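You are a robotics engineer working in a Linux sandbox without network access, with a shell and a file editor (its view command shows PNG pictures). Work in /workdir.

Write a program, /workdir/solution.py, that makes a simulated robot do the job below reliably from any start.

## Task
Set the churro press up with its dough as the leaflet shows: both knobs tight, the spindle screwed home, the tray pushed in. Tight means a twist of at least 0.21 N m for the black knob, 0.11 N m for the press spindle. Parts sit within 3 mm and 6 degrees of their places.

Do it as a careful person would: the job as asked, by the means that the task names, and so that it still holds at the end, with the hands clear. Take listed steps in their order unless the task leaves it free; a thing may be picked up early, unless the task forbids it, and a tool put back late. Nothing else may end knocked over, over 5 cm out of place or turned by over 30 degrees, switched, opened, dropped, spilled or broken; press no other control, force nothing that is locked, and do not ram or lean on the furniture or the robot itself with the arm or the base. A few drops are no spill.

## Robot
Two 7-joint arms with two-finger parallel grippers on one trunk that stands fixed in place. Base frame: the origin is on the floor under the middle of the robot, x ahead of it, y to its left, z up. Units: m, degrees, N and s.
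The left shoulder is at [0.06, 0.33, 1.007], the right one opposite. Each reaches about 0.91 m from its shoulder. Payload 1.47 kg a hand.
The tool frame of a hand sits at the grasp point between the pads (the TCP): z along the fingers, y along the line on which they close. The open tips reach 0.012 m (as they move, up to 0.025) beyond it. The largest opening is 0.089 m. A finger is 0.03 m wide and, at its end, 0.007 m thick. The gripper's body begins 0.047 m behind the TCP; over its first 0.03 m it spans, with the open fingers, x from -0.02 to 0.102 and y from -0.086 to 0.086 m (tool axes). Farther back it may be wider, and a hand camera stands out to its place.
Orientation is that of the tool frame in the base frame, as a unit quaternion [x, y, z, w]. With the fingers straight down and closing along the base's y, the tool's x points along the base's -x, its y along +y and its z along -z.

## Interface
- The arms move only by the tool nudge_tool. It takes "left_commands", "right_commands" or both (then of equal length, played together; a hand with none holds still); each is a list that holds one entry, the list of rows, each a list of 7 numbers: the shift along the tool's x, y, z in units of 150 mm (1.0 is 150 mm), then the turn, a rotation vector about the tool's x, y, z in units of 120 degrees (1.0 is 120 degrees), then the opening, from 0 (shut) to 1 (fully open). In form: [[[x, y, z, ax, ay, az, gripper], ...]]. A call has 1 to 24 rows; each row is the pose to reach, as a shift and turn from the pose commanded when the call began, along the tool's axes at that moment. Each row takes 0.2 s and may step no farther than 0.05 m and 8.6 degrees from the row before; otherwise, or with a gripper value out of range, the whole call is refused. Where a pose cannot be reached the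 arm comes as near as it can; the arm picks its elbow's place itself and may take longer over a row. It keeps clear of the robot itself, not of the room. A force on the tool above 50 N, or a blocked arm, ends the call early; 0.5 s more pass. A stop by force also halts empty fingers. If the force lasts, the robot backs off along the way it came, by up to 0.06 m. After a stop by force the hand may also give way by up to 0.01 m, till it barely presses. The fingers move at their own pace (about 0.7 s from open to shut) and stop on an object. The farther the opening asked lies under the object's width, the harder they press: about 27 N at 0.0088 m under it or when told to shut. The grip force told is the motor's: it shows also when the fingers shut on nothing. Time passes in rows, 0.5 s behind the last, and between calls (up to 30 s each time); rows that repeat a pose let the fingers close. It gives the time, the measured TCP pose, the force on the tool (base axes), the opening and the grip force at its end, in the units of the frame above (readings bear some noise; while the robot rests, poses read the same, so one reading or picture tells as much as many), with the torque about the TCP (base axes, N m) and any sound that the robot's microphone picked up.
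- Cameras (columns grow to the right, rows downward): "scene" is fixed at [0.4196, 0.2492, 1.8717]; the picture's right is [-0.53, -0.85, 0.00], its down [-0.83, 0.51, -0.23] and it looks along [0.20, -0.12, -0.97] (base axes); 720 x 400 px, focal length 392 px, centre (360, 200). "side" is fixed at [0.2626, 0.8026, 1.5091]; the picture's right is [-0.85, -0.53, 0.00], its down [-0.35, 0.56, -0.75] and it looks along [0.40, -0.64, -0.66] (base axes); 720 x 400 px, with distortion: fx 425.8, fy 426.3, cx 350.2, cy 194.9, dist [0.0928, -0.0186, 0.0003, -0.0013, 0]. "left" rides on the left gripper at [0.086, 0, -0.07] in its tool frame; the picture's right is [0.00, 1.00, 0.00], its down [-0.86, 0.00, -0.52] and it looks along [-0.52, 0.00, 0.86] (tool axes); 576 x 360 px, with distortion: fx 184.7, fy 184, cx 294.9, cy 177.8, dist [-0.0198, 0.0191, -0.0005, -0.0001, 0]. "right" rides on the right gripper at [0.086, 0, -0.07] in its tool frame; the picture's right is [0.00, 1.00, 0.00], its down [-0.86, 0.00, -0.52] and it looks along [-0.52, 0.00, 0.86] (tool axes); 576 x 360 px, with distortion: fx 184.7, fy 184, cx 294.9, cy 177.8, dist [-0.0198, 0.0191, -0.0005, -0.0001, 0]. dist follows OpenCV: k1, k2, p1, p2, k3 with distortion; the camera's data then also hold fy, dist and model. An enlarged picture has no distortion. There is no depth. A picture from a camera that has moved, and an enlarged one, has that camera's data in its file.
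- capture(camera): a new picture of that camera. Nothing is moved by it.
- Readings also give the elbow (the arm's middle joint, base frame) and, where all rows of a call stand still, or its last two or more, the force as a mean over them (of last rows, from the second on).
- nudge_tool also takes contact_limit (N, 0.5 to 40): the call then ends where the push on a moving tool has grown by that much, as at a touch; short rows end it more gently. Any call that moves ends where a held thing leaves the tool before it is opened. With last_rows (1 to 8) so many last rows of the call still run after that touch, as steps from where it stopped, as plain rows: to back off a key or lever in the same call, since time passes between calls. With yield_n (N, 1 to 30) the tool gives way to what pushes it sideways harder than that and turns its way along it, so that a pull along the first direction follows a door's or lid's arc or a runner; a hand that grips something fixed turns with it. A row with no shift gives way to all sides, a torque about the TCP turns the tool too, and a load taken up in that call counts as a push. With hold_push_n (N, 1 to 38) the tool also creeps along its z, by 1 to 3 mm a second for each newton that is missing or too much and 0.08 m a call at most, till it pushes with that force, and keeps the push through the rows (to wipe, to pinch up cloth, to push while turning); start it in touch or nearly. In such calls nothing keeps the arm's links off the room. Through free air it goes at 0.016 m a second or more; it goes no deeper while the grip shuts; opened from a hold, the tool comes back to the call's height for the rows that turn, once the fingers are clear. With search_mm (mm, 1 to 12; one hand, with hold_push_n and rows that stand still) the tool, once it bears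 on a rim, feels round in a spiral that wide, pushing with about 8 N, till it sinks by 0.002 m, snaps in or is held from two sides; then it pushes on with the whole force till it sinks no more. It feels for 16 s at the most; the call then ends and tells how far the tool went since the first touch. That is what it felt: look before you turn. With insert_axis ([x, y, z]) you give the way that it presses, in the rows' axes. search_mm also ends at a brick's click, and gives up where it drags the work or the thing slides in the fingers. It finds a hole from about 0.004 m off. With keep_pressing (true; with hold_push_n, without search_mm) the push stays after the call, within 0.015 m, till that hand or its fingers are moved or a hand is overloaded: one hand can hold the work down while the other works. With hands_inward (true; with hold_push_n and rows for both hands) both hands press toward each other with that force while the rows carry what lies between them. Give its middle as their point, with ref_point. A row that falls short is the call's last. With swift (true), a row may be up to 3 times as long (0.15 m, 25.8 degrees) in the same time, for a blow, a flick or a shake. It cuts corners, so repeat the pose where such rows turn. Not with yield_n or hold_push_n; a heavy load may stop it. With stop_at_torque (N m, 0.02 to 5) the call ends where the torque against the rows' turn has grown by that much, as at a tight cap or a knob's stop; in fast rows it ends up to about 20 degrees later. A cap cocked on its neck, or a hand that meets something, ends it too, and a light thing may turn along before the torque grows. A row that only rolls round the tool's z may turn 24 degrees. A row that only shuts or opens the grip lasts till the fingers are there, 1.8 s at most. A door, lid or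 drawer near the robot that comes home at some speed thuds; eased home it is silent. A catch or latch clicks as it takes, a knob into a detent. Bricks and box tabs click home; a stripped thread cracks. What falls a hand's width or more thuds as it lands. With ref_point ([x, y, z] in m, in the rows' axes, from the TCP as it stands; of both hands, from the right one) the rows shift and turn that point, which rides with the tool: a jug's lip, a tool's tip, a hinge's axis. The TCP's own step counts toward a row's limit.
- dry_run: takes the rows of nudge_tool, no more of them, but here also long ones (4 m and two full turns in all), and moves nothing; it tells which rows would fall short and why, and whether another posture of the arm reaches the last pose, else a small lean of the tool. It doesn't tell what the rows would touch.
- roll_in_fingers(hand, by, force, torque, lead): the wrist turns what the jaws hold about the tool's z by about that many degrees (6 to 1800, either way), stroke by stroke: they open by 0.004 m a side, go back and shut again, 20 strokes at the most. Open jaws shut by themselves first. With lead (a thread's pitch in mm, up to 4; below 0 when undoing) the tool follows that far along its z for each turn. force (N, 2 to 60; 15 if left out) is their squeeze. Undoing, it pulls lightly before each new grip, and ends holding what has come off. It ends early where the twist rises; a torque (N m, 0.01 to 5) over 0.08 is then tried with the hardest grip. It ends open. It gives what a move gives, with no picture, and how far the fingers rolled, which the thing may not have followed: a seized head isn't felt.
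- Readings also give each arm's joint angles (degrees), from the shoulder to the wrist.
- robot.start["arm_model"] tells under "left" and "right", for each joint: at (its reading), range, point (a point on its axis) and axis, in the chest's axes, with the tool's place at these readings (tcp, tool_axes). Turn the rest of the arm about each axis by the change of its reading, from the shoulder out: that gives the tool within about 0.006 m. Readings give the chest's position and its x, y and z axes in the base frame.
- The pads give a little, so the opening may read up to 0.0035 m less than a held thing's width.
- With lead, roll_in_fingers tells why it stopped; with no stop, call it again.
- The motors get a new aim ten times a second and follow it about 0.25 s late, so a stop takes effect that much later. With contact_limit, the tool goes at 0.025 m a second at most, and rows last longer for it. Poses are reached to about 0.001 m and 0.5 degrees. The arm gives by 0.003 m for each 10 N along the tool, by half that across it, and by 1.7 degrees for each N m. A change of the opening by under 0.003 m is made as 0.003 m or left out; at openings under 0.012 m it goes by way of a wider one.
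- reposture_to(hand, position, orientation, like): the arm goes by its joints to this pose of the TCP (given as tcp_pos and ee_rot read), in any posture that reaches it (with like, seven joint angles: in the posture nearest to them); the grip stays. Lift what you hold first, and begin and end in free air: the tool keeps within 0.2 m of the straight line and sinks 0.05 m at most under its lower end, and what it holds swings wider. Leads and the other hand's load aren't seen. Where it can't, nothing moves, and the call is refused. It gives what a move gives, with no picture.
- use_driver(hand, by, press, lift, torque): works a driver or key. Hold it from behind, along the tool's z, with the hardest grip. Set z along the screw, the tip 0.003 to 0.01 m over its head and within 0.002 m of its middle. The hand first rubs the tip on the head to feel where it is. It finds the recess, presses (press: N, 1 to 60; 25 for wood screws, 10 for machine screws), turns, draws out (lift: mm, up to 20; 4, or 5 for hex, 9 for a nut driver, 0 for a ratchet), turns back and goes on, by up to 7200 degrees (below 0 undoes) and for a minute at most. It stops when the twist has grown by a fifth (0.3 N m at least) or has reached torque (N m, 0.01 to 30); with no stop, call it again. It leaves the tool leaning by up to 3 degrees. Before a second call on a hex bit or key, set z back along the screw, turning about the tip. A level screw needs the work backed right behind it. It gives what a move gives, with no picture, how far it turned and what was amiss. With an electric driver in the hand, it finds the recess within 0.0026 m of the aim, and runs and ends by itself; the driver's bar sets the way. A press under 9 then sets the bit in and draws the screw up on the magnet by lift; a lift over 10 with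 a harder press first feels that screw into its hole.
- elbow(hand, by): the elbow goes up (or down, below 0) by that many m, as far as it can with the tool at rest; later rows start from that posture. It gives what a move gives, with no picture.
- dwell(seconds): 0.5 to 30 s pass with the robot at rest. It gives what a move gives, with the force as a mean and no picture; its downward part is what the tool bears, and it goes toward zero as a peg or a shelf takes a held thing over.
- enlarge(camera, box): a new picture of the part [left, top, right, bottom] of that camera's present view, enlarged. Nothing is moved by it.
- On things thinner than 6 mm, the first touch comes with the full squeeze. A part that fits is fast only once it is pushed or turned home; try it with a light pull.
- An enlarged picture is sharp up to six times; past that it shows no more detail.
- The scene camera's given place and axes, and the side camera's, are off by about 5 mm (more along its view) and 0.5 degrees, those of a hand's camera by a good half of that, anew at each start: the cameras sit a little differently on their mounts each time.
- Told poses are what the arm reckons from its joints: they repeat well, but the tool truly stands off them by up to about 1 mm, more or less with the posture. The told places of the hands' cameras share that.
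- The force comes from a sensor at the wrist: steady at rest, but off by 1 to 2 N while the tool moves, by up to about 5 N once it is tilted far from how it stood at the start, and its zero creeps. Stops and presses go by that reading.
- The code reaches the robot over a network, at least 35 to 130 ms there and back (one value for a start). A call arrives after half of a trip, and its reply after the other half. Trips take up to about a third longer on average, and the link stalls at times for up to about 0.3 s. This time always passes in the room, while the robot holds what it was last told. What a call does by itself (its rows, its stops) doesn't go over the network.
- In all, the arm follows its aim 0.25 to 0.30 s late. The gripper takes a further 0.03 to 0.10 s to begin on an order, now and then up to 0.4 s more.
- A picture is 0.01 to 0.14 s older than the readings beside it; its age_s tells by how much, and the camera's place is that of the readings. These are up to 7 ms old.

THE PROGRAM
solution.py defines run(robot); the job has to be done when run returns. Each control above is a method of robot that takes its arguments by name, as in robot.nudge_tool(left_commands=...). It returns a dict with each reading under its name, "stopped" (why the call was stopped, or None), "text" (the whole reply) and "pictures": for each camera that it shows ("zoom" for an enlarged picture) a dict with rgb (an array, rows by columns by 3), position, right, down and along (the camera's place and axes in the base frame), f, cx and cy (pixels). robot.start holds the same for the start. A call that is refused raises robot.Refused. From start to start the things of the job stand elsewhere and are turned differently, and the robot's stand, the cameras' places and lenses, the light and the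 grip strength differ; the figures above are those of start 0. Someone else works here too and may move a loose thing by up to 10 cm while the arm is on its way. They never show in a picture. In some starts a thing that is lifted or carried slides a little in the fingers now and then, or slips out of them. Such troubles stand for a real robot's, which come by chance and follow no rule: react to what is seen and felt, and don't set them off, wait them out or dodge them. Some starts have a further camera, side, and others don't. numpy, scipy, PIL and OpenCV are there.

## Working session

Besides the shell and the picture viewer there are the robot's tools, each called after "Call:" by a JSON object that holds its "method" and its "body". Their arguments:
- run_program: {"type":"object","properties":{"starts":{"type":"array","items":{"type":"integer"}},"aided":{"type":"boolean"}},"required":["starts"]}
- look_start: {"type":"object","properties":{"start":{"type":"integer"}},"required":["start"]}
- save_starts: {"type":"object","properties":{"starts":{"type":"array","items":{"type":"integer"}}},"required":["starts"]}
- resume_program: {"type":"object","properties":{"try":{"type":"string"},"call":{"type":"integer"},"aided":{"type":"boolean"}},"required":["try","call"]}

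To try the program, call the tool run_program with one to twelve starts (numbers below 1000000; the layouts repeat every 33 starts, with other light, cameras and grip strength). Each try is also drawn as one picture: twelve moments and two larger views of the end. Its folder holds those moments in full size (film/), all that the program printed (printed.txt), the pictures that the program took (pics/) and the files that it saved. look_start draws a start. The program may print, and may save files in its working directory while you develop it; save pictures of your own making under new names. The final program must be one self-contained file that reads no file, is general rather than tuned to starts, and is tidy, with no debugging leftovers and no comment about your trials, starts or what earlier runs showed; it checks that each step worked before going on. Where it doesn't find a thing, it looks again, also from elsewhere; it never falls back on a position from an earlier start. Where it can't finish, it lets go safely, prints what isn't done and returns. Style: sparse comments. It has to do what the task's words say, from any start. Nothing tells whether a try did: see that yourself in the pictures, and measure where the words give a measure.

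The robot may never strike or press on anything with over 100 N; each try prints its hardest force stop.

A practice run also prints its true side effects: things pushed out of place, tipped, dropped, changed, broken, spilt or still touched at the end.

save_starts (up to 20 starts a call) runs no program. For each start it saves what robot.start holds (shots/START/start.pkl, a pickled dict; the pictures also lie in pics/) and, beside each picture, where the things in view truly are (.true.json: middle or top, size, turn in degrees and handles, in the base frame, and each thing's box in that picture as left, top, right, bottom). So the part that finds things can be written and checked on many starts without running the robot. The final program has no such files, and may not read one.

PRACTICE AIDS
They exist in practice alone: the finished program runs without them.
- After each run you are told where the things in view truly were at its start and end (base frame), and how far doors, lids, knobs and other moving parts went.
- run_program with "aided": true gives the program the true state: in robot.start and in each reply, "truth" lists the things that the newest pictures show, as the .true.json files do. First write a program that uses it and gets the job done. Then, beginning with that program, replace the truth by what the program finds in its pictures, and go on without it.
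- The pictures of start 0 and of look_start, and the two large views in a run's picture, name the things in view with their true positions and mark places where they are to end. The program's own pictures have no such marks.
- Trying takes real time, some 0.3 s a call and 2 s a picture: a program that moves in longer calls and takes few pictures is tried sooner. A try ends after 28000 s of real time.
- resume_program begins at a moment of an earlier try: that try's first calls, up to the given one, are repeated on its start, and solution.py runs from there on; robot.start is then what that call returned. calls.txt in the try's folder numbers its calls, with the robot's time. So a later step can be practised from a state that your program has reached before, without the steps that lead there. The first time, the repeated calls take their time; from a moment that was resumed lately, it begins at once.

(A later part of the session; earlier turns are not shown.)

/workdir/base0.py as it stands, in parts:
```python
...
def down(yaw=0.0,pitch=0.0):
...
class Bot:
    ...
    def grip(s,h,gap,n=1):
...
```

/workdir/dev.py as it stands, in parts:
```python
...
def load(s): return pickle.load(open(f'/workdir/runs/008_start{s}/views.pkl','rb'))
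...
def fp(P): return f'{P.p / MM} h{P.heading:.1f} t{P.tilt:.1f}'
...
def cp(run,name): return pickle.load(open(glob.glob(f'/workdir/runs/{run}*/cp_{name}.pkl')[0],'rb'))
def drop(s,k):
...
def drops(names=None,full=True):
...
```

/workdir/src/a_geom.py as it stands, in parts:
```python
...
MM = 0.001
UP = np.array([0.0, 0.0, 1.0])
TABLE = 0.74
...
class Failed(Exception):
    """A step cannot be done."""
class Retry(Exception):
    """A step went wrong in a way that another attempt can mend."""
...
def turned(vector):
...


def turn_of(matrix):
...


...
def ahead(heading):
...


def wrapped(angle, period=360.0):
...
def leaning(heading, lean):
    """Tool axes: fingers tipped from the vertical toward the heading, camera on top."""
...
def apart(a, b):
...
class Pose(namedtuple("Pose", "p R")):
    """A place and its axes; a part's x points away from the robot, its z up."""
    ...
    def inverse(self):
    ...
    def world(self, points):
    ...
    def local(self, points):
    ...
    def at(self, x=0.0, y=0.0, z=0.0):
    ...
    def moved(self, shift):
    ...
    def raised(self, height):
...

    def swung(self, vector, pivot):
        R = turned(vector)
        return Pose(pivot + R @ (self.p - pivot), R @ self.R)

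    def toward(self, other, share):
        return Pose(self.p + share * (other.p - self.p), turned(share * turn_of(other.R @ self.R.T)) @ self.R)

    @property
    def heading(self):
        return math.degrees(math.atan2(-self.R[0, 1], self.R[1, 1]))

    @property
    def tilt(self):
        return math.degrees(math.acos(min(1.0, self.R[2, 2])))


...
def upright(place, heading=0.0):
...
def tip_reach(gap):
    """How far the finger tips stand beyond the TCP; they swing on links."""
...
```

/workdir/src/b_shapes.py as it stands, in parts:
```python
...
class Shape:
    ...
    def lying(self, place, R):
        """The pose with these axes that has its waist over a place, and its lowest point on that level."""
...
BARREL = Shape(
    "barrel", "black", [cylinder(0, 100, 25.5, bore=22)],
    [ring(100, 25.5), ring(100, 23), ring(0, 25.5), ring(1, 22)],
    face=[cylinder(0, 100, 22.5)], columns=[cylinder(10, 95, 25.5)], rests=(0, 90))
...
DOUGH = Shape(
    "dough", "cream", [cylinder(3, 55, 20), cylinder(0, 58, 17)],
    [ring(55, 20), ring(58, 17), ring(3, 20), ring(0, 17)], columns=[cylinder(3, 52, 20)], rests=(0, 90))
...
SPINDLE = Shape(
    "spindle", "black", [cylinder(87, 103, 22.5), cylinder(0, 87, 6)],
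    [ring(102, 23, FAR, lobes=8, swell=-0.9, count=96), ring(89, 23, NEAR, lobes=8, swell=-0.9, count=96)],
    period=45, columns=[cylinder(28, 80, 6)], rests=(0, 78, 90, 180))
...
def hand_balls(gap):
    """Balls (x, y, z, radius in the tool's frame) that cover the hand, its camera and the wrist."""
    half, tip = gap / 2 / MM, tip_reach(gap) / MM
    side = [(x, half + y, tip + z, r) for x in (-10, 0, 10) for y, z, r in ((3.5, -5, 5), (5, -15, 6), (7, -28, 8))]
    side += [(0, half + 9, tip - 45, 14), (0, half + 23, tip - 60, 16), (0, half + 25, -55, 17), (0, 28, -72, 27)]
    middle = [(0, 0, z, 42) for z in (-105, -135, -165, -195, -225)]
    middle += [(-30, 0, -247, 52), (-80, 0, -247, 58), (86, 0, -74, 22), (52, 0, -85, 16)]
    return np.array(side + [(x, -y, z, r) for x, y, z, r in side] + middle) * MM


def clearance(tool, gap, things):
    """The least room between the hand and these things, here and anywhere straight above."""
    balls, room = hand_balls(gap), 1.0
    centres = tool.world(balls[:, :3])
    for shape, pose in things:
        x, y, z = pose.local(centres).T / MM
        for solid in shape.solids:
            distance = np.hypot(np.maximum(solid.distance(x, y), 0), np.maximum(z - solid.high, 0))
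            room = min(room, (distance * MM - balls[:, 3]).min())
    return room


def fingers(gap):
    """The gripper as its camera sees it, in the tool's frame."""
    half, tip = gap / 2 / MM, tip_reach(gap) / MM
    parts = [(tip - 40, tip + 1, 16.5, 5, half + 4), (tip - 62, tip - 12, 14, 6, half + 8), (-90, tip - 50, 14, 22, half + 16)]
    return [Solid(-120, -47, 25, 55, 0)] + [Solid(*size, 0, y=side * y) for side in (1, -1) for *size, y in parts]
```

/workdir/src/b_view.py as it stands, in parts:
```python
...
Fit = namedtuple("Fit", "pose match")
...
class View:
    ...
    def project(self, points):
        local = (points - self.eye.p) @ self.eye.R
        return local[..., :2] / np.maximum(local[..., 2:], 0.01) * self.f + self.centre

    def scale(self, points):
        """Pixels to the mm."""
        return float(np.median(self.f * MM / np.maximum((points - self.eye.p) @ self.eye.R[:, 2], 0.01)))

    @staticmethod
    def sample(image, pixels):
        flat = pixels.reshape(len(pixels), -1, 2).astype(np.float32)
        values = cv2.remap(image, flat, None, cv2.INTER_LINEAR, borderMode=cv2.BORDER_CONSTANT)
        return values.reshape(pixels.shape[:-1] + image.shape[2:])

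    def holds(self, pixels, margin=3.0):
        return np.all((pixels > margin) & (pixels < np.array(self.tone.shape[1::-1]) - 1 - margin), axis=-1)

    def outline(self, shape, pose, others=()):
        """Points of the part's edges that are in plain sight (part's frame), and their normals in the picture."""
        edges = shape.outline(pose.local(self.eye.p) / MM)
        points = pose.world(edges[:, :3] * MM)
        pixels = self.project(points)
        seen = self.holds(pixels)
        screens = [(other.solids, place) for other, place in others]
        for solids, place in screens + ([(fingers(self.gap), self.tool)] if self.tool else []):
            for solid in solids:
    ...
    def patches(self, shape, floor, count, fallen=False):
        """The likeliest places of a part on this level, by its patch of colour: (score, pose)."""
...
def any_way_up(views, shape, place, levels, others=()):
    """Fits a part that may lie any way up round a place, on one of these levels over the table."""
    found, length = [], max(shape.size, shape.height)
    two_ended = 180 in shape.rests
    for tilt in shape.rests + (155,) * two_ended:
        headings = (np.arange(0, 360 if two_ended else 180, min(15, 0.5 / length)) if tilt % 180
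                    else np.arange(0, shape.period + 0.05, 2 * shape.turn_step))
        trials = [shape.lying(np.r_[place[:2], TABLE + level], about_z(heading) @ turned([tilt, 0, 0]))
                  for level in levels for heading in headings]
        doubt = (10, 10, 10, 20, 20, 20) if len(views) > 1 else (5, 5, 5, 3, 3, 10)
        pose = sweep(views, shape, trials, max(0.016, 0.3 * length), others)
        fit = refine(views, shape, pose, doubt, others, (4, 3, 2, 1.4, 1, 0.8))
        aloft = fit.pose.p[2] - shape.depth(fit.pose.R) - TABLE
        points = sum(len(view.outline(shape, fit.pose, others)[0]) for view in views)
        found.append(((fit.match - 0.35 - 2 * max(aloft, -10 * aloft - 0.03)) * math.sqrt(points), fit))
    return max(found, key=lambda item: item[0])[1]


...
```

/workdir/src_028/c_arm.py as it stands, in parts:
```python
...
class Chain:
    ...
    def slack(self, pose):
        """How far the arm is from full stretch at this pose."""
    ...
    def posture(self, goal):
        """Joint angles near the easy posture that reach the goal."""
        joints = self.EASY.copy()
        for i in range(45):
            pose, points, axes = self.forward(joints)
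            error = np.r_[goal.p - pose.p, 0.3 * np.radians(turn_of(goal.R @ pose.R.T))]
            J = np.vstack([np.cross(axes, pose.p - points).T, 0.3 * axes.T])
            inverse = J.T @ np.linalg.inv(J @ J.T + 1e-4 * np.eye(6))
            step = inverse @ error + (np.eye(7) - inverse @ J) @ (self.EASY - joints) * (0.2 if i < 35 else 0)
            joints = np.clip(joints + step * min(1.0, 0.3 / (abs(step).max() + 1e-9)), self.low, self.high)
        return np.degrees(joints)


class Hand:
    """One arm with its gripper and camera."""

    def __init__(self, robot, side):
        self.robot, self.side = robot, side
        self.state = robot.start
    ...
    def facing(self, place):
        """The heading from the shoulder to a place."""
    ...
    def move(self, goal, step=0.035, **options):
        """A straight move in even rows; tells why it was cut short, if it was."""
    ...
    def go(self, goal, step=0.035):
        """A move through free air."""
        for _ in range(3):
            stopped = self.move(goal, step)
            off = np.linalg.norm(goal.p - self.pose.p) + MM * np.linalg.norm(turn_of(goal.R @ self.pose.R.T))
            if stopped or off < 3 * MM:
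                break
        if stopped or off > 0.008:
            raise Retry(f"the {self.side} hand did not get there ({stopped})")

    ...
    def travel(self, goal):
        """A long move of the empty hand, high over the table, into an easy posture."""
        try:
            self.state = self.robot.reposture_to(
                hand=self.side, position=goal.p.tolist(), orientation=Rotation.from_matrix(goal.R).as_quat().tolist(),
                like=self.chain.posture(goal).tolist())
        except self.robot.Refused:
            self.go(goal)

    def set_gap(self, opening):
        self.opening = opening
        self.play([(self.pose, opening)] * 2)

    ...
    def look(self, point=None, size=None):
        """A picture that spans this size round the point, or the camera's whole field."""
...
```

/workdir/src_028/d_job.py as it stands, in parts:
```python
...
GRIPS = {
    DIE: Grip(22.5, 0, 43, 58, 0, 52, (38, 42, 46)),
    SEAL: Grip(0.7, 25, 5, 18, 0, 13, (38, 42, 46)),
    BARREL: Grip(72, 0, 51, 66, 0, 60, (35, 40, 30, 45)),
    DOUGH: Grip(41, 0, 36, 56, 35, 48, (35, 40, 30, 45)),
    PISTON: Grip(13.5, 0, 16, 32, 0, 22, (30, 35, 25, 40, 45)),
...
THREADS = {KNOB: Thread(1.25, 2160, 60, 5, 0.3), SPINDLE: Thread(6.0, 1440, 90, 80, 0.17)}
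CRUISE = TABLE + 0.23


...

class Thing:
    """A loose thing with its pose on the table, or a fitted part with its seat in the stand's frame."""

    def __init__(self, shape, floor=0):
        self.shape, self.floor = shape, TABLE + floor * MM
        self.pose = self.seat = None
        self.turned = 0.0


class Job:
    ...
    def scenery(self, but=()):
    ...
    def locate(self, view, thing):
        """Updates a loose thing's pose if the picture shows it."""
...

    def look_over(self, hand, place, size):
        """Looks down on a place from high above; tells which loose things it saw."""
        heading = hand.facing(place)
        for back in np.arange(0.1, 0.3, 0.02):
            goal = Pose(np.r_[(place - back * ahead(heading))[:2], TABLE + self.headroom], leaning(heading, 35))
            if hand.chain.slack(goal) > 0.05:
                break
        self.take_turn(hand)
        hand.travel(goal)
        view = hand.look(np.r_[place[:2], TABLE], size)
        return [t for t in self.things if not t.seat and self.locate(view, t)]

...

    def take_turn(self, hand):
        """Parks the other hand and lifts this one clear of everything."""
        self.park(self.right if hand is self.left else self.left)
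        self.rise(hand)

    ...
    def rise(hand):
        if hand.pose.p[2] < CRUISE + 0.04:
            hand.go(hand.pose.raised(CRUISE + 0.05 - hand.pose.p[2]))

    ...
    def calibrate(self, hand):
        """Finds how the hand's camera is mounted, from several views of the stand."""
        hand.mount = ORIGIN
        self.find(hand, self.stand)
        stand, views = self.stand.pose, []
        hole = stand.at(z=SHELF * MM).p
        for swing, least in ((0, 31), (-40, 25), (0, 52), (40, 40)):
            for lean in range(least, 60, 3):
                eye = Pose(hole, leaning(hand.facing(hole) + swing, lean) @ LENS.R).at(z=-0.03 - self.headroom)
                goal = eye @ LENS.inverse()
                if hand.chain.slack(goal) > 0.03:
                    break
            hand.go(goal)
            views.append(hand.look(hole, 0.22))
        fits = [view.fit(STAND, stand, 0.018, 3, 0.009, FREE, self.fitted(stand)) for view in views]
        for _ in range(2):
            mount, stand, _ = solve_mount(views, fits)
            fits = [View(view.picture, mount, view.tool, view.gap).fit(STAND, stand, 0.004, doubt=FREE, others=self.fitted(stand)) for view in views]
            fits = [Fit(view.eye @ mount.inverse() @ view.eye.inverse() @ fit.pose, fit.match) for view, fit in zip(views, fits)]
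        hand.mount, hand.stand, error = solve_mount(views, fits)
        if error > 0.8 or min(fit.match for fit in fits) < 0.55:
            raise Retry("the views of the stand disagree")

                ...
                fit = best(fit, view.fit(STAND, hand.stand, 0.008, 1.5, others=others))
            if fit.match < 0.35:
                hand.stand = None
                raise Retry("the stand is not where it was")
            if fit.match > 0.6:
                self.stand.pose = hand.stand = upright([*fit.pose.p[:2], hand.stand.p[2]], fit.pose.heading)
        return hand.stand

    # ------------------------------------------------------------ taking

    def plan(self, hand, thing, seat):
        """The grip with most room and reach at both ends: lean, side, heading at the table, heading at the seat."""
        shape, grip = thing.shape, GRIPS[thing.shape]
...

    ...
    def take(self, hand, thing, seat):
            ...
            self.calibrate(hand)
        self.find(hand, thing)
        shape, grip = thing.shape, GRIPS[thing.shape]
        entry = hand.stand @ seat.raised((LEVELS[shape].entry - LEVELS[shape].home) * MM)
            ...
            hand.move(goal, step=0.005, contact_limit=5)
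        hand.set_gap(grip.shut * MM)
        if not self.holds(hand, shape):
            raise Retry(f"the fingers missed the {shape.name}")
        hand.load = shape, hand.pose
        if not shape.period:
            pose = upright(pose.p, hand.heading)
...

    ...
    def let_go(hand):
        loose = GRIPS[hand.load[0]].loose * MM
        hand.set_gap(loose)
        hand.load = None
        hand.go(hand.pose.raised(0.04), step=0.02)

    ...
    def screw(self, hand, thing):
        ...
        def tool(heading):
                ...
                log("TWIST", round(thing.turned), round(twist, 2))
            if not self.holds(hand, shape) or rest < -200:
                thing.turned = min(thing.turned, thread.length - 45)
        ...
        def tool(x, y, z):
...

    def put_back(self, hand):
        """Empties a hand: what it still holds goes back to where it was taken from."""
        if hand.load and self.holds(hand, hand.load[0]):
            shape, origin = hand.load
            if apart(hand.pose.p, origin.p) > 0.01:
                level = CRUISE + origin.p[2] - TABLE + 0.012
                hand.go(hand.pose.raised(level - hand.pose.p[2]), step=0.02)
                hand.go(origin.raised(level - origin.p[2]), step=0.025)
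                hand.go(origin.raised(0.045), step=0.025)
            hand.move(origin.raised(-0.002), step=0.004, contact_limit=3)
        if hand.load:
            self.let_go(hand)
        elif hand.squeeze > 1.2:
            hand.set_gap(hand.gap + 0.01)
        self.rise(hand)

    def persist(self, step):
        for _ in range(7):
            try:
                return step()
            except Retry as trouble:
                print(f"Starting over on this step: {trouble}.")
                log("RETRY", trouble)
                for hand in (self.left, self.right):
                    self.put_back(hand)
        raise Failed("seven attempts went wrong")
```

```bash
cd /workdir && python3 - <<'E'
def sub(f,a,b):
    s=open(f).read(); assert s.count(a)==1,(f,a,s.count(a)); open(f,'w').write(s.replace(a,b))
def between(f,a,b,new):
    s=open(f).read(); i=s.index(a); j=s.index(b,i) if b else len(s); open(f,'w').write(s[:i]+new+s[j:])
S,V,A,J='src/b_shapes.py','src/b_view.py','src/c_arm.py','src/d_job.py'
sub(S,'''middle += [(-30, 0, -247, 52), (-80, 0, -247, 58), (86, 0, -74, 22), (52, 0, -85, 16)]''','''middle += [(-30, 0, -247, 52), (-80, 0, -247, 58), (86, 0, -74, 22), (52, 0, -85, 16), (95, 0, -54, 9)]''')
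between(S,'def clearance(','def fingers(','''def room_for(centres, radii, things):
    """The least room between these balls and these things, here and anywhere straight above."""
    room = 1.0
    for shape, pose in things:
        x, y, z = pose.local(centres).T / MM
        for solid in shape.solids:
            distance = np.hypot(np.maximum(solid.distance(x, y), 0), np.maximum(z - solid.high, 0))
            room = min(room, (distance * MM - radii).min())
    return room


def clearance(tool, gap, things):
    balls = hand_balls(gap)
    return room_for(tool.world(balls[:, :3]), balls[:, 3], things)


def hand_depth(R, gap):
    """How far the hand reaches below the TCP with these axes."""
    balls = hand_balls(gap)
    corners = abs(R[2, :2]) @ [0.015, gap / 2 + 0.012] - R[2, 2] * tip_reach(gap)
    return max(corners, (balls[:, 3] - balls[:, :3] @ R[2]).max())


''')
sub(V,'''        points = sum(len(view.outline(shape, fit.pose, others)[0]) for view in views)
''','''        points, in_all = (sum(len(view.outline(shape, fit.pose, screens)[0]) for view in views) for screens in (others, ()))
        fit = Fit(fit.pose, fit.match * min(1.0, 1.5 * points / max(in_all, 40 * len(views))))
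''')
sub(A,'''        return np.degrees(joints)

''','''        return np.degrees(joints)

    def gets_to(self, goal, things):
        """Whether the joints reach the goal with the forearm clear of these things."""
        pose, points, _ = self.forward(np.radians(self.posture(goal)))
        return pose.miss(goal) < 0.003 and room_for(np.linspace(points[3], points[5], 8), 0.07, things) > 0

''')
sub('src/a_geom.py','''    @property
    def heading(self):''','''    def miss(self, other):
        """The distance to another pose, with a degree counted as a mm."""
        return np.linalg.norm(other.p - self.p) + MM * np.linalg.norm(turn_of(other.R @ self.R.T))

    @property
    def heading(self):''')
sub('src/a_geom.py','math.acos(min(1.0, self.R[2, 2]))','math.acos(np.clip(self.R[2, 2], -1, 1))')
sub(A,'''            off = np.linalg.norm(goal.p - self.pose.p) + MM * np.linalg.norm(turn_of(goal.R @ self.pose.R.T))
            if stopped or off < 3 * MM:
                break
        if stopped or off > 0.008:''','''            if stopped or self.pose.miss(goal) < 0.003:
                break
        if stopped or self.pose.miss(goal) > 0.008:''')
sub(A,'"""A long move of the empty hand, high over the table, into an easy posture."""','"""A long move, high over the table, into an easy posture."""')
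sub(A,'''    def set_gap(self, opening):''','''    def perch(self, tool):
        """A pose high over this one, drawn back toward the shoulder as far as the reach demands."""
        high = tool.raised(TABLE + 0.32 - tool.p[2])
        for _ in range(30):
            if self.chain.slack(high) < 0.02:
                high = high.moved(-0.01 * ahead(self.facing(high.p)))
        return high

    def holds(self, thick):
        return self.squeeze > 0.8 and abs(self.gap - thick) < min(0.005, thick / 2)

    def set_gap(self, opening):''')

sub(J,'''        self.shape, self.floor = shape, TABLE + floor * MM
        self.pose = self.seat = None
        self.turned = 0.0
''','''        self.shape = shape
        self.floor = self.first_floor = TABLE + floor * MM
        self.pose = self.seat = None
        self.turned = 0.0
        self.trust = 2  # attempts left that count on finding it upright
''')
sub(J,'CRUISE = TABLE + 0.23\n','''# What a hand holds, the tool's pose where it took it, and its thickness.
Load = namedtuple("Load", "thing origin thick")
CRUISE = TABLE + 0.23
''')
between(J,'    def look_over(self','    def take_turn(','''    def look_down(self, hand, place, size, back=0.1, aside=0.0):
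        """A picture of a place from high above."""
        heading = hand.facing(place)
        for back in np.arange(back, 0.4, 0.02):
            goal = Pose(upright([*place[:2], TABLE + self.headroom], heading).at(-back, aside).p, leaning(heading, 35))
            if hand.chain.slack(goal) > 0.05:
                break
        self.take_turn(hand)
        hand.travel(goal)
        return hand.look(place, size)

    def look_over(self, hand, place, size):
        """Tells which loose things stand round a place."""
        view = self.look_down(hand, np.r_[place[:2], TABLE], size)
        return [t for t in self.things if not t.seat and t.trust >= 0 and self.locate(view, t)]

    def places(self, hand, thing, count):
        """Where to look for a thing: where it was last, then over the hand's side of the table."""
        side = 1 if hand is self.left else -1
        usual = ((0.68, 0.25), (0.62, 0.1), (0.7, 0.4), (0.84, 0.3), (0.54, 0.4), (0.52, 0.15), (0.82, 0.0))
        return ([thing.pose.p] if thing.pose else []) + [np.array([x, 0.1 + side * y, TABLE]) for x, y in usual[:count]]

    def find(self, hand, thing):
        """Tells whether the thing is to be seen standing."""
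        return any(thing in self.look_over(hand, place, 0.34)
                   and (apart(place, thing.pose.p) < 0.1 or thing in self.look_over(hand, thing.pose.p, 0.34))
                   for place in self.places(hand, thing, 3))

    def search(self, hand, thing):
        """The pose of a part that may lie anywhere and any way up."""
        shape, known = thing.shape, self.scenery(but=[thing])
        tried = [pose.p for other, pose in known if other is shape]
        for place in self.places(hand, thing, 7):
            view, leads = self.look_down(hand, np.r_[place[:2], TABLE], 0.36), []
            for score, pose in view.patches(shape, TABLE, 6, fallen=True):
                fit = any_way_up([view], shape, pose.p, [0.003, thing.first_floor - TABLE], known)
                leads.append((score + fit.match, fit.pose.world(shape.waist)))
            for score, waist in sorted(leads, key=lambda lead: -lead[0]):
                if score > 0.95 and all(apart(waist, other) > 0.025 for other in tried):
                    tried.append(waist)
                    views = [self.look_down(hand, waist, 0.18, *offset) for offset in ((0.12, 0.13), (0.26, 0), (0.12, -0.13))]
                    fit = any_way_up(views, shape, waist, [0, 0.005, 0.013, 0.03], known)
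                    log("LEAD", round(score, 2), round(fit.match, 2), fp(fit.pose))
                    if fit.match > 0.52:
                        return fit.pose
        raise Failed(f"the {shape.name} is nowhere to be seen")

''')
sub(J,'''        self.find(hand, self.stand)
''','''        if not self.find(hand, self.stand):
            raise Retry("the stand is not to be seen")
''')
sub(J,'''    # ------------------------------------------------------------ taking
''','''    # ------------------------------------------------------------ setting a fallen part upright

    def recover(self, hand, thing):
        """Finds a part however it lies and turns it, grip by grip, until it stands."""
        for _ in range(6):
            pose = self.search(hand, thing)
            level = pose.p[2] - thing.shape.depth(pose.R)
            thing.pose = upright([*pose.world(thing.shape.waist)[:2], level], pose.heading)
            if pose.tilt < 9 or len(thing.shape.rests) == 1:
                floor = min(TABLE, thing.first_floor, key=lambda floor: abs(floor - level))
                thing.floor = floor if abs(floor - level) < 0.003 else level
                thing.pose = thing.pose.raised(thing.floor - level)
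                return
            self.look_over(hand, np.array([0.6, hand.chain.shoulder[1], TABLE]), 0.4)
            self.turn_over(hand, thing, pose)
        raise Failed(f"the {thing.shape.name} does not stay upright")

    def spots(self, hand, thing):
        """The best free places on the table to set a part down; the spindle stands only in its block."""
        if thing is self.spindle and self.block.pose:
            holes = [self.block.pose.at(y=y).p + UP * (thing.first_floor - TABLE) for y in (-0.05, 0.05)]
            yield min(holes, key=lambda hole: hole[1]), True
        y, around = hand.chain.shoulder[1], self.scenery(but=[thing])
        grid = [np.array([x, y + dy, TABLE]) for x in np.arange(0.53, 0.72, 0.02) for dy in np.arange(-0.3, 0.31, 0.02)
                if -0.38 < y + dy < 0.56]
        grid.sort(key=lambda p: 0.15 * apart(p, (0.56, y)) - min(room_for(p[None], 0, around), 0.08))
        for spot in grid[:8]:
            yield spot, False

    def plan_turn(self, hand, thing, pose):
        """The tool's poses to take a fallen part and to set it down as near to upright as can be; its thickness."""
        shape, around = thing.shape, self.scenery(but=[thing])
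        takes = []
        for pick, thick, lean, tilt in turning_grips(shape, pose):
            room = min(clearance(pick, thick + 0.011, around), hand.chain.slack(pick.raised(0.08)) - 0.01)
            if room > 0.001:
                bite = tip_reach(thick) - pick.local(pose.world(shape.waist))[2]
                worth = min(room, 0.006) + 0.5 * min(bite, 0.01) - 0.01 * abs(pick.R[2, 1]) - 2e-5 * abs(lean - 10)
                takes.append((tilt, -worth, len(takes), pick, thick, lean))
        spots = list(self.spots(hand, thing))
        for tilt, _, _, pick, thick, lean in sorted(takes):
            if not hand.chain.gets_to(pick, around):
                continue
            held, places = pick.inverse() @ pose, []
            for (spot, in_block), heading in itertools.product(spots, range(-180, 180, 15)):
                if in_block == (shape is SPINDLE and tilt == 0):
                    rest = shape.lying(spot, leaning(heading, lean) @ held.R)
                    place = rest @ held.inverse()
                    room = min(clearance(place, thick + 0.012, around), hand.chain.slack(place.raised(0.08)) - 0.01)
                    outward = rest.R[:, 2] @ ahead(hand.facing(spot))
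                    if room > 0.004:
                        places.append((min(room, 0.03) - 0.01 * outward - 5e-5 * abs(heading), len(places), place))
            for _, _, place in sorted(places, reverse=True)[:10]:
                if hand.chain.gets_to(place, around):
                    return pick, place, thick
        raise Failed(f"the {shape.name} lies where the fingers cannot take it")

    def turn_over(self, hand, thing, pose):
        pose = pose.raised(max(0.0, TABLE + thing.shape.depth(pose.R) - pose.p[2]))
        pick, place, thick = self.plan_turn(hand, thing, pose)
        log("TURN", fp(pose), "->", fp(place @ pick.inverse() @ pose), "pick", pick.R[:, 2], pick.R[:, 0], "place", place.R[:, 2], place.R[:, 0], "in hand", pick.local(pose.world(thing.shape.waist)) / MM, thick)
        hand.set_gap(thick + 0.011)
        self.lower(hand, pick, 0.035)
        if hand.pose.p[2] > pick.p[2] + 0.003:
            raise Retry(f"the fingers met something on the way to the {thing.shape.name}")
        self.grasp(hand, thing, GRIPS[DOUGH].thick * MM if thing is self.dough else thick)
        hand.go(pick.raised(0.08), step=0.015)
        hand.go(hand.perch(pick), step=0.025)
        self.lower(hand, place.raised(-0.003), 0.035)
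        if not hand.holds(hand.load.thick) or hand.pose.p[2] > place.p[2] + 0.006:
            raise Retry(f"the {thing.shape.name} did not come down where it should")
        hand.set_gap(thick + 0.012)
        hand.load, thing.pose = None, upright((place @ pick.inverse() @ pose).p)
        hand.go(place.raised(0.08), step=0.015)
        hand.go(hand.perch(place))

    @staticmethod
    def lower(hand, tool, feel):
        """Brings the hand to a pose from high above, feeling its way over the last stretch."""
        hand.travel(hand.perch(tool))
        hand.go(tool.raised(0.08), step=0.025)
        hand.go(tool.raised(feel), step=0.015)
        hand.move(tool, step=0.003, contact_limit=4)

    # ------------------------------------------------------------ taking
''')
sub(J,'''class Thing:''','''def turning_grips(shape, pose):
    """Ways to take a fallen part, round its waist or by its ends, and to pitch it to a tilt at which it rests.

    Each is the tool's pose, the part's thickness, the lean to set it down with, and its tilt then.
    """
    axis, waist = pose.R[:, 2], pose.world(shape.waist)
    level = np.cross(axis, UP if 3 < pose.tilt < 177 else ahead(0))
    lines = [(turned(axis * spin) @ level, 2 * shape.solids[0].long * MM, waist) for spin in range(0, 360, 15)]
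    if shape.height < 0.04:
        lines += [(axis * side, shape.height, pose.at(z=shape.height / 2).p) for side in (1, -1)]
    leans = np.arange(-35, 61, 2.5)
    ends = np.array([leaning(0, lean) for lean in leans])
    for (line, thick, point), lean in itertools.product(lines, leans[::2]):
        line = line / np.linalg.norm(line)
        if abs(line[2]) > 0.3:
            continue
        forward = np.cross(UP, line) / math.hypot(*line[:2])
        R = turned(line * lean) @ np.column_stack([forward, line, np.cross(forward, line)])
        held = R.T @ pose.R
        tilts = np.degrees(np.arccos(np.clip(ends[:, 2] @ held[:, 2], -1, 1)))
        if 180 not in shape.rests:
            tilts = np.minimum(tilts, 180 - tilts)
        depth = hand_depth(R, thick)
        for tilt in shape.rests:
            misses = abs(tilts - tilt) + 0.001 * abs(leans - 20)
            i = misses.argmin()
            if misses[i] > 2 or tilt > pose.tilt + 30:
                continue
            # The deepest bite that keeps the hand off the table at both ends.
            height = shape.depth(ends[i] @ held) + ends[i][2] @ R.T @ (point - pose.p) - hand_depth(ends[i], thick)
            for bite, aside in itertools.product((14, 11, 8, 6, 4, 2), (0, 3, -3, 6, -6, 9, -9)):
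                offset = np.array([aside * MM, 0, tip_reach(thick) - bite * MM])
                if point[2] - R[2] @ offset - depth > TABLE + 0.001 and height - ends[i][2] @ offset > -0.001:
                    yield Pose(point - R @ offset, R), thick, leans[i], tilt
                    break


class Thing:''')
sub(J,'''        self.find(hand, thing)
        shape, grip''','''        thing.trust -= 1
        if thing.trust < 0 or not self.find(hand, thing):
            thing.trust = -1
            self.recover(hand, thing)
        shape, grip''')
between(J,'''        hand.set_gap(grip.shut * MM)
''','        if not shape.period:','''        self.grasp(hand, thing, grip.thick * MM)
''')
between(J,'''    @staticmethod
    def holds(hand''','''    @staticmethod
    def sight_loose''','''    @staticmethod
    def grasp(hand, thing, thick):
        wide = hand.opening
        hand.set_gap(GRIPS[thing.shape].shut * MM)
        if not hand.holds(thick):
            hand.set_gap(wide)
            raise Retry(f"the fingers missed the {thing.shape.name}")
        hand.load = Load(thing, hand.pose, thick)

''')
sub(J,'''        if not self.holds(hand, shape):
            raise Retry(f"the {shape.name} has left''','''        if not hand.holds(hand.load.thick):
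            raise Retry(f"the {shape.name} has left''')
sub(J,'if not self.holds(hand, shape) or rest < -200','if not hand.holds(grip.thick * MM) or rest < -200')
sub(J,'''        loose = GRIPS[hand.load[0]].loose * MM
        hand.set_gap(loose)
''','''        grip = GRIPS[hand.load.thing.shape]
        hand.set_gap(hand.load.thick + (grip.loose - grip.thick) * MM)
''')
between(J,'    def put_back(',None,'''    def put_back(self, hand):
        """Empties a hand: what it still holds goes back to where it was taken from."""
        if hand.load:
            thing, origin, thick = hand.load
            if hand.holds(thick) and apart(hand.pose.p, origin.p) > 0.01:
                level = CRUISE + origin.p[2] - TABLE + 0.012
                for goal in (hand.pose.raised(level - hand.pose.p[2]), origin.raised(level - origin.p[2]), origin.raised(0.045)):
                    hand.move(goal, step=0.025)
            if hand.holds(thick):
                hand.move(origin.raised(-0.002), step=0.004, contact_limit=3)
            else:
                thing.pose, thing.trust = upright([*hand.pose.p[:2], TABLE]), -1
            self.let_go(hand)
        elif hand.squeeze > 0.8:
            hand.set_gap(hand.gap + 0.01)

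    def persist(self, step):
        for _ in range(7):
            try:
                for hand in (self.left, self.right):
                    self.put_back(hand)
                return step()
            except Retry as trouble:
                print(f"Starting this step over: {trouble}.")
                log("RETRY", trouble)
        raise Failed("seven attempts went wrong")
''')
sub(J,'''        if hand.pose.p[2] < CRUISE + 0.04:
            hand.go(hand.pose.raised(CRUISE + 0.05 - hand.pose.p[2]))''','''        if hand.pose.p[2] < TABLE + 0.08:
            hand.go(hand.pose.raised(0.08), step=0.02)
        if hand.pose.p[2] < TABLE + 0.26:
            hand.go(hand.perch(hand.pose))''')
E
cat > t12.py <<'E'
from dev import *
import time,multiprocessing as mp
log=lambda *a:None
exec(open('src/d_job.py').read())
st=cp('027_start7','0')['start']
class R: start={**st,'left_finger_gap':.08,'right_finger_gap':.08}
def one(key):
    d=drop(*key); t=d['mine'][0]; c=np.array(t['centre']); sh=d['shape']; fn=f'/tmp/pose_{d["id"]}.pkl'
    if not os.path.exists(fn): pickle.dump(tuple(any_way_up([d['V'][i] for i in (2,3,4)],sh,c+([0,.04,0] if d['id']=='49.4' else 0),(0,.005,.013,.03),d['others']).pose),open(fn,'wb'))
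    pose=Pose(*pickle.load(open(fn,'rb')))
    job=Job(R); thing=[x for x in job.things if x.shape is sh][0]
    for s,p in d['others']: [x for x in job.things if x.shape is s and x is not thing and not x.pose][0].pose=p
    hand=job.left if int(key[1])<5 else job.right; out=f"{d['id']} {sh.name}"; t0=time.time()
    for _ in range(5):
        out+=f' t{pose.tilt:.0f}@{pose.p[0]:.2f},{pose.p[1]:.2f}'
        if pose.tilt<9 or sh in(BARREL,DOUGH) and pose.tilt>171: break
        try: pick,place,thick=job.plan_turn(hand,thing,pose)
        except Failed: out+=' FAILED'; break
        ln=lambda T:'h%.0f/L%.0f'%(wrapped(T.heading+180),np.degrees(np.arctan2(T.R[2,0],-T.R[2,2])))
        w=pick.local(pose.world(sh.waist))/MM
        out+=f' [{ln(pick)} w{thick/MM:.0f} b{tip_reach(thick)/MM-w[2]:.0f} r{clearance(pick,thick+.011,job.scenery([thing]))/MM:.0f} > {ln(place)}]'
        pose=place@pick.inverse()@pose
    return out+f' {time.time()-t0:.0f}s'
if __name__=='__main__':
    keys=[tuple(d['id'].split('.')) for d in drops(sys.argv[1:] or None) if d['mine'][0]['tilt']>10 and d['name'] not in('yoke',)]
    cv2.setNumThreads(1); print('\n'.join(mp.Pool(2).map(one,keys,1)))
E
time OMP_NUM_THREADS=1 python3 t12.py
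```

```text
33.3 barrel t89@0.59,0.24 FAILED 0s
33.5 knob t155@0.78,-0.19 [h156/L-15 w28 b6 r6 > h0/L10] t180@0.53,-0.37 [h0/L10 w28 b4 r35 > h0/L10] t180@0.53,-0.37 [h0/L10 w28 b4 r35 > h0/L10] t180@0.53,-0.37 [h0/L10 w28 b4 r35 > h0/L10] t180@0.53,-0.37 [h0/L10 w28 b4 r35 > h-0/L10] 2s
33.6 dough t90@0.71,-0.33 [h71/L60 w40 b14 r7 > h15/L-30] t180@0.53,-0.29 0s
33.7 knob t179@0.65,-0.21 [h135/L10 w28 b4 r61 > h0/L10] t179@0.53,-0.31 [h0/L10 w28 b4 r50 > h0/L10] t179@0.53,-0.31 [h0/L10 w28 b4 r50 > h0/L10] t179@0.53,-0.31 [h180/L10 w28 b4 r58 > h-0/L10] t179@0.53,-0.25 [h180/L10 w28 b4 r79 > h-0/L10] 2s
35.5 knob t179@0.72,-0.13 [h-15/L60 w28 b2 r5 > h-45/L-30] t91@0.54,-0.38 [h-45/L60 w28 b6 r29 > h-45/L-30] t1@0.53,-0.37 1s
35.6 dough t0@0.68,-0.36 0s
35.7 knob t92@0.64,-0.16 [h-19/L0 w28 b14 r3 > h-150/L32] t60@0.54,-0.18 [h30/L60 w28 b14 r31 > h-15/L0] t0@0.53,-0.21 1s
37.0 piston t176@0.59,0.35 [h-102/L60 w42 b14 r11 > h-90/L-32] t90@0.53,0.18 [h-90/L60 w42 b2 r7 > h-90/L-30] t0@0.53,0.19 1s
37.3 barrel t90@0.68,0.28 [h155/L-30 w51 b14 r5 > h0/L60] t180@0.55,0.45 0s
37.5 knob t178@0.62,-0.16 [h30/L60 w28 b2 r6 > h-15/L-33] t89@0.56,-0.37 [h-15/L60 w28 b6 r74 > h-15/L-30] t1@0.53,-0.33 1s
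37.6 dough t98@0.71,-0.32 [h-40/L60 w40 b14 r10 > h0/L-22] t179@0.53,-0.33 0s
37.7 knob t92@0.75,-0.12 [h69/L25 w28 b11 r7 > h135/L58] t60@0.54,-0.36 [h-45/L60 w28 b14 r77 > h0/L0] t0@0.55,-0.37 1s
39.0 piston t131@0.58,0.32 [h-137/L-30 w42 b14 r34 > h-165/L10] t91@0.54,0.35 [h-165/L-35 w42 b4 r59 > h0/L55] t1@0.53,0.35 0s
39.3 barrel t90@0.72,0.24 [h-27/L60 w51 b14 r11 > h0/L-30] t180@0.53,0.17 0s
39.5 knob t93@0.66,-0.07 [h139/L-5 w22 b11 r9 > h-45/L20] t90@0.54,-0.06 [h45/L60 w28 b6 r43 > h-30/L-30] t0@0.53,-0.07 1s
39.7 knob t178@0.75,-0.17 [h90/L60 w28 b2 r3 > h0/L-30] t91@0.55,-0.21 [h0/L60 w28 b6 r53 > h0/L-30] t1@0.53,-0.21 1s
42.3 barrel t89@0.62,0.24 [h32/L60 w51 b14 r7 > h0/L-30] t179@0.53,0.49 0s
42.5 knob t56@0.80,-0.35 [h60/L60 w28 b14 r41 > h0/L5] t1@0.53,-0.29 0s
42.6 dough t0@0.67,-0.23 0s
42.7 knob t179@0.60,-0.12 [h-15/L60 w28 b2 r25 > h-15/L-32] t89@0.54,-0.37 [h-15/L60 w28 b6 r76 > h-15/L-30] t1@0.55,-0.37 1s
44.3 barrel t90@0.64,0.38 FAILED 0s
44.5 knob t179@0.72,-0.16 [h90/L60 w28 b2 r14 > h0/L-30] t89@0.55,-0.33 [h0/L60 w28 b6 r99 > h0/L-30] t1@0.55,-0.31 1s
44.6 dough t90@0.61,-0.30 [h71/L60 w40 b14 r11 > h-45/L-30] t180@0.63,-0.23 0s
44.7 knob t90@0.66,-0.17 FAILED 0s
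49.4 spindle t84@0.78,0.07 [h95/L-30 w45 b14 r2 > h0/L55] t1@0.75,0.35 0s
49.5 knob t92@0.90,0.02 FAILED 0s
49.7 knob t173@0.62,-0.25 [h-36/L30 w28 b4 r1 > h0/L32] t179@0.53,-0.33 [h180/L10 w28 b4 r64 > h0/L10] t179@0.53,-0.29 [h180/L10 w28 b4 r61 > h0/L10] t179@0.53,-0.33 [h180/L10 w28 b4 r64 > h0/L10] t179@0.53,-0.29 [h180/L10 w28 b4 r61 > h0/L10] 2s
52.3 barrel t88@0.53,0.36 [h44/L55 w51 b14 r6 > h0/L-35] t178@0.53,0.31 0s
real	1m9.623s
user	2m13.173s
sys	0m0.641s
```

```bash
cd /workdir && python3 - <<'E'
def sub(f,a,b):
    s=open(f).read(); assert s.count(a)==1,(f,a,s.count(a)); open(f,'w').write(s.replace(a,b))
def between(f,a,b,new):
    s=open(f).read(); i=s.index(a); j=s.index(b,i) if b else len(s); open(f,'w').write(s[:i]+new+s[j:])
J='src/d_job.py'
between(J,'def turning_grips','class Thing:','''def pinches(shape, pose):
    """Where the pads can meet on a fallen part, round its waist or by its ends.

    Each is a point, the line of closing, the thickness there, and two rows of spots that both need the pads on them.
    """
    body, axis = shape.solids[0], pose.R[:, 2]
    level = np.cross(axis, UP if 3 < pose.tilt < 177 else ahead(0))
    level /= np.linalg.norm(level)
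    length, spread = (body.high - body.low) * MM, (0.5 * body.long if shape.period else 2) * MM

    def spots(along, across):
        return np.linspace(-1, 1, 7)[:, None] * along + np.array([across, -across])[:, None]

    for spin, share in itertools.product(range(0, 360, 15), (0, 0.3, -0.3) if length > 0.03 else (0,)):
        line = turned(axis * spin) @ level
        yield (pose.world(shape.waist) + share * length * axis, line, 2 * body.long * MM,
               spots(axis * min(length / 2, 0.007), np.cross(axis, line) * spread))
    for side in (1, -1) if shape.height < 0.04 else ():
        yield pose.at(z=shape.height / 2).p, axis * side, shape.height, spots(UP * 0.005, level * 0.003)


def turning_grips(shape, pose):
    """Ways to take a fallen part and to pitch it to a tilt at which it rests, or so near that it tips there."""
    leans = np.arange(-35, 61, 2.5)
    ends = [leaning(0, lean) for lean in leans]
    aside, bite = np.mgrid[-12:13:2, -2:15:2].reshape(2, -1) * MM
    for point, line, thick, spots in pinches(shape, pose):
        if abs(line[2]) > 0.55:
            continue
        forward = np.cross(UP, line) / math.hypot(*line[:2])
        offsets = np.c_[aside, 0 * aside, tip_reach(thick) - bite]
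        for lean in leans[::2]:
            R = turned(line * lean) @ np.column_stack([forward, line, np.cross(forward, line)])
            held, inside = R.T @ pose.R, offsets[:, None, None] + spots @ R
            cover = ((abs(inside[..., 0]) < 0.015) & (inside[..., 2] < tip_reach(thick))).mean(2).min(1)
            cover *= point[2] - offsets @ R[2] - hand_depth(R, thick) > TABLE + 0.0007
            tilts = np.degrees(np.arccos(np.clip([end[2] @ held[:, 2] for end in ends], -1, 1)))
            tilts = tilts if 180 in shape.rests else np.minimum(tilts, 180 - tilts)
            for tilt, short in itertools.product(shape.rests, (0, 10, 20)):
                misses = abs(tilts - tilt - short) + 0.001 * abs(leans - 20)
                i = misses.argmin()
                if misses[i] > 2 or tilt > pose.tilt + 30 or short and not 0 < tilt < pose.tilt - 60:
                    continue
                fall = (hand_depth(ends[i], thick) - shape.depth(ends[i] @ held)
                        - (R.T @ (point - pose.p) - offsets) @ ends[i][2])
                worth = (0.008 * cover - np.maximum(fall + 0.001, 0) - 0.05 * np.hypot(aside, bite - 0.008)
                         - ((cover < 0.4) | (fall > 0.003)))
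                if worth.max() > -0.5:
                    cost = 1e-4 * short + 0.008 * abs(line[2]) + 0.05 * np.linalg.norm(point - pose.world(shape.waist))
                    yield Turn(tilt, worth.max() - cost - 2e-5 * abs(lean - 10),
                               Pose(point - R @ offsets[worth.argmax()], R), thick, leans[i])


''')
sub(J,'CRUISE = TABLE + 0.23\n','''# A fallen part's tilt afterwards, how good the grip is, the tool's pose, the thickness, the lean to set it down with.
Turn = namedtuple("Turn", "tilt worth pick thick lean")
CRUISE = TABLE + 0.23
''')
between(J,'    def spots(self','        y, around = hand','''    def spots(self, hand, thing):
        """The best free places on the table to set a part down."""
''')
sub(J,'''        for spot in grid[:8]:
            yield spot, False
''','''        return grid[:8]
''')
between(J,'        takes = []','''            for _, _, place in sorted''','''        spots, turns = self.spots(hand, thing), []

        def room_at(tool, thick):
            return min(clearance(tool, thick + 0.011, around), hand.chain.slack(tool.raised(0.08)) - 0.01)

        for turn in turning_grips(shape, pose):
            room = room_at(turn.pick, turn.thick)
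            if room > 0:
                turns.append(turn._replace(worth=turn.worth + min(room, 0.005) - 0.02 * (room < 0.001)))
        for tilt, _, pick, thick, lean in sorted(turns, key=lambda turn: (turn.tilt, -turn.worth)):
            if not hand.chain.gets_to(pick, around):
                continue
            held, places = pick.inverse() @ pose, []
            into_block = thing is self.spindle and tilt == 0
            for spot, heading in itertools.product([thing.stood.p] if into_block else spots, range(-180, 180, 15)):
                rest = shape.lying(spot, leaning(heading, lean) @ held.R)
                place = rest @ held.inverse()
                room, outward = room_at(place, thick), rest.R[:, 2] @ ahead(hand.facing(spot))
                if room > 0.004:
                    places.append((min(room, 0.03) - 0.01 * outward - 5e-5 * abs(heading), place))
''')
sub(J,'for _, _, place in sorted(places, reverse=True)[:10]:','for _, place in sorted(places, key=lambda item: -item[0])[:10]:')
sub(J,'self.pose = self.seat = None','self.pose = self.seat = self.stood = None')
sub(J,'''        if not shape.period:
            pose = upright(pose.p, hand.heading)''','''        thing.stood = thing.stood or pose
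        if not shape.period:
            pose = upright(pose.p, hand.heading)''')
sub('t12.py',"    hand=job.left if","    thing.stood=upright([.745,.352,.744])\n    hand=job.left if")
E
time OMP_NUM_THREADS=1 python3 t12.py
```

```text
33.3 barrel t89@0.59,0.24 [h176/L-30 w51 b-7 r6 > h0/L60] t179@0.53,0.29 1s
33.5 knob t155@0.78,-0.19 [h-11/L15 w28 b6 r6 > h120/L60] t111@0.54,-0.38 [h-60/L15 w28 b8 r54 > h30/L-35] t61@0.54,-0.30 [h-150/L0 w28 b10 r65 > h0/L60] t1@0.53,-0.37 1s
33.6 dough t90@0.71,-0.33 [h-109/L-30 w40 b8 r12 > h0/L60] t180@0.53,-0.29 0s
33.7 knob t179@0.65,-0.21 [h135/L-10 w28 b2 r46 > h120/L60] t111@0.54,-0.38 [h-60/L15 w28 b8 r46 > h0/L-35] t61@0.56,-0.25 [h-180/L0 w28 b10 r68 > h0/L60] t1@0.53,-0.25 1s
35.5 knob t179@0.72,-0.13 [h150/L-10 w28 b4 r6 > h120/L60] t111@0.54,-0.38 [h-60/L15 w28 b8 r27 > h-45/L-35] t61@0.54,-0.38 [h135/L0 w28 b10 r30 > h0/L60] t1@0.53,-0.37 1s
35.6 dough t0@0.68,-0.36 0s
35.7 knob t92@0.64,-0.16 [h161/L10 w28 b8 r3 > h0/L-22] t60@0.54,-0.21 [h-180/L0 w28 b10 r38 > h0/L60] t0@0.53,-0.37 1s
37.0 piston t176@0.59,0.35 [h63/L-35 w42 b8 r7 > h90/L58] t91@0.53,0.24 [h-90/L55 w42 b2 r5 > h-90/L-35] t1@0.53,0.23 1s
37.3 barrel t90@0.68,0.28 [h155/L-30 w51 b8 r11 > h0/L60] t180@0.55,0.45 1s
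37.5 knob t178@0.62,-0.16 [h-120/L-10 w28 b2 r9 > h135/L60] t111@0.54,-0.34 [h-45/L15 w28 b8 r73 > h-15/L-35] t61@0.56,-0.37 [h165/L0 w28 b10 r72 > h0/L60] t1@0.55,-0.37 1s
37.6 dough t98@0.71,-0.32 [h140/L-20 w40 b8 r14 > h0/L60] t178@0.55,-0.33 1s
37.7 knob t92@0.75,-0.12 [h69/L15 w28 b10 r8 > h165/L48] t60@0.54,-0.35 [h165/L0 w28 b10 r84 > h0/L60] t0@0.55,-0.33 1s
39.0 piston t131@0.58,0.32 [h-137/L10 w42 b8 r12 > h-120/L50] t91@0.53,0.36 [h-120/L-30 w42 b4 r76 > h0/L60] t1@0.53,0.31 1s
39.3 barrel t90@0.72,0.24 [h-27/L55 w51 b8 r13 > h0/L-35] t180@0.53,0.17 1s
39.5 knob t93@0.66,-0.07 [h139/L10 w22 b8 r7 > h-45/L20] t90@0.54,-0.06 [h45/L60 w28 b6 r43 > h30/L-30] t0@0.53,-0.09 1s
39.7 knob t178@0.75,-0.17 [h-90/L-10 w28 b4 r4 > h-90/L60] t111@0.55,-0.16 [h90/L15 w28 b8 r82 > h0/L-35] t61@0.54,-0.21 [h-180/L0 w28 b10 r50 > h0/L60] t1@0.55,-0.17 1s
42.3 barrel t89@0.62,0.24 [h32/L55 w51 b8 r9 > h0/L-35] t179@0.53,0.49 0s
42.5 knob t56@0.80,-0.35 [h60/L20 w28 b10 r56 > h15/L-35] t1@0.53,-0.27 0s
42.6 dough t0@0.67,-0.23 0s
42.7 knob t179@0.60,-0.12 [h-15/L-10 w28 b4 r14 > h135/L58] t111@0.54,-0.36 [h-45/L15 w28 b8 r65 > h-30/L-35] t61@0.54,-0.38 [h150/L0 w28 b10 r71 > h0/L60] t1@0.53,-0.27 1s
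44.3 barrel t90@0.64,0.38 [h60/L-35 w51 b-11 r11 > h0/L55] t0@0.55,0.33 0s
44.5 knob t179@0.72,-0.16 [h-75/L-10 w28 b4 r17 > h135/L60] t109@0.54,-0.34 [h-45/L15 w28 b8 r86 > h0/L-35] t59@0.56,-0.33 [h-180/L0 w28 b10 r85 > h0/L60] t1@0.55,-0.33 1s
44.6 dough t90@0.61,-0.30 [h71/L-30 w40 b8 r14 > h0/L60] t0@0.67,-0.25 1s
44.7 knob t90@0.66,-0.17 FAILED 0s
49.4 spindle t84@0.78,0.07 [h95/L-25 w45 b14 r3 > h0/L60] t1@0.75,0.35 0s
49.5 knob t92@0.90,0.02 FAILED 0s
49.7 knob t173@0.62,-0.25 [h174/L-25 w28 b4 r0 > h135/L60] t89@0.54,-0.34 [h-45/L60 w28 b6 r56 > h0/L-30] t1@0.53,-0.37 1s
52.3 barrel t88@0.53,0.36 [h-136/L-30 w51 b8 r11 > h0/L60] t178@0.55,0.33 1s
real	0m12.459s
user	0m21.850s
sys	0m0.141s
```

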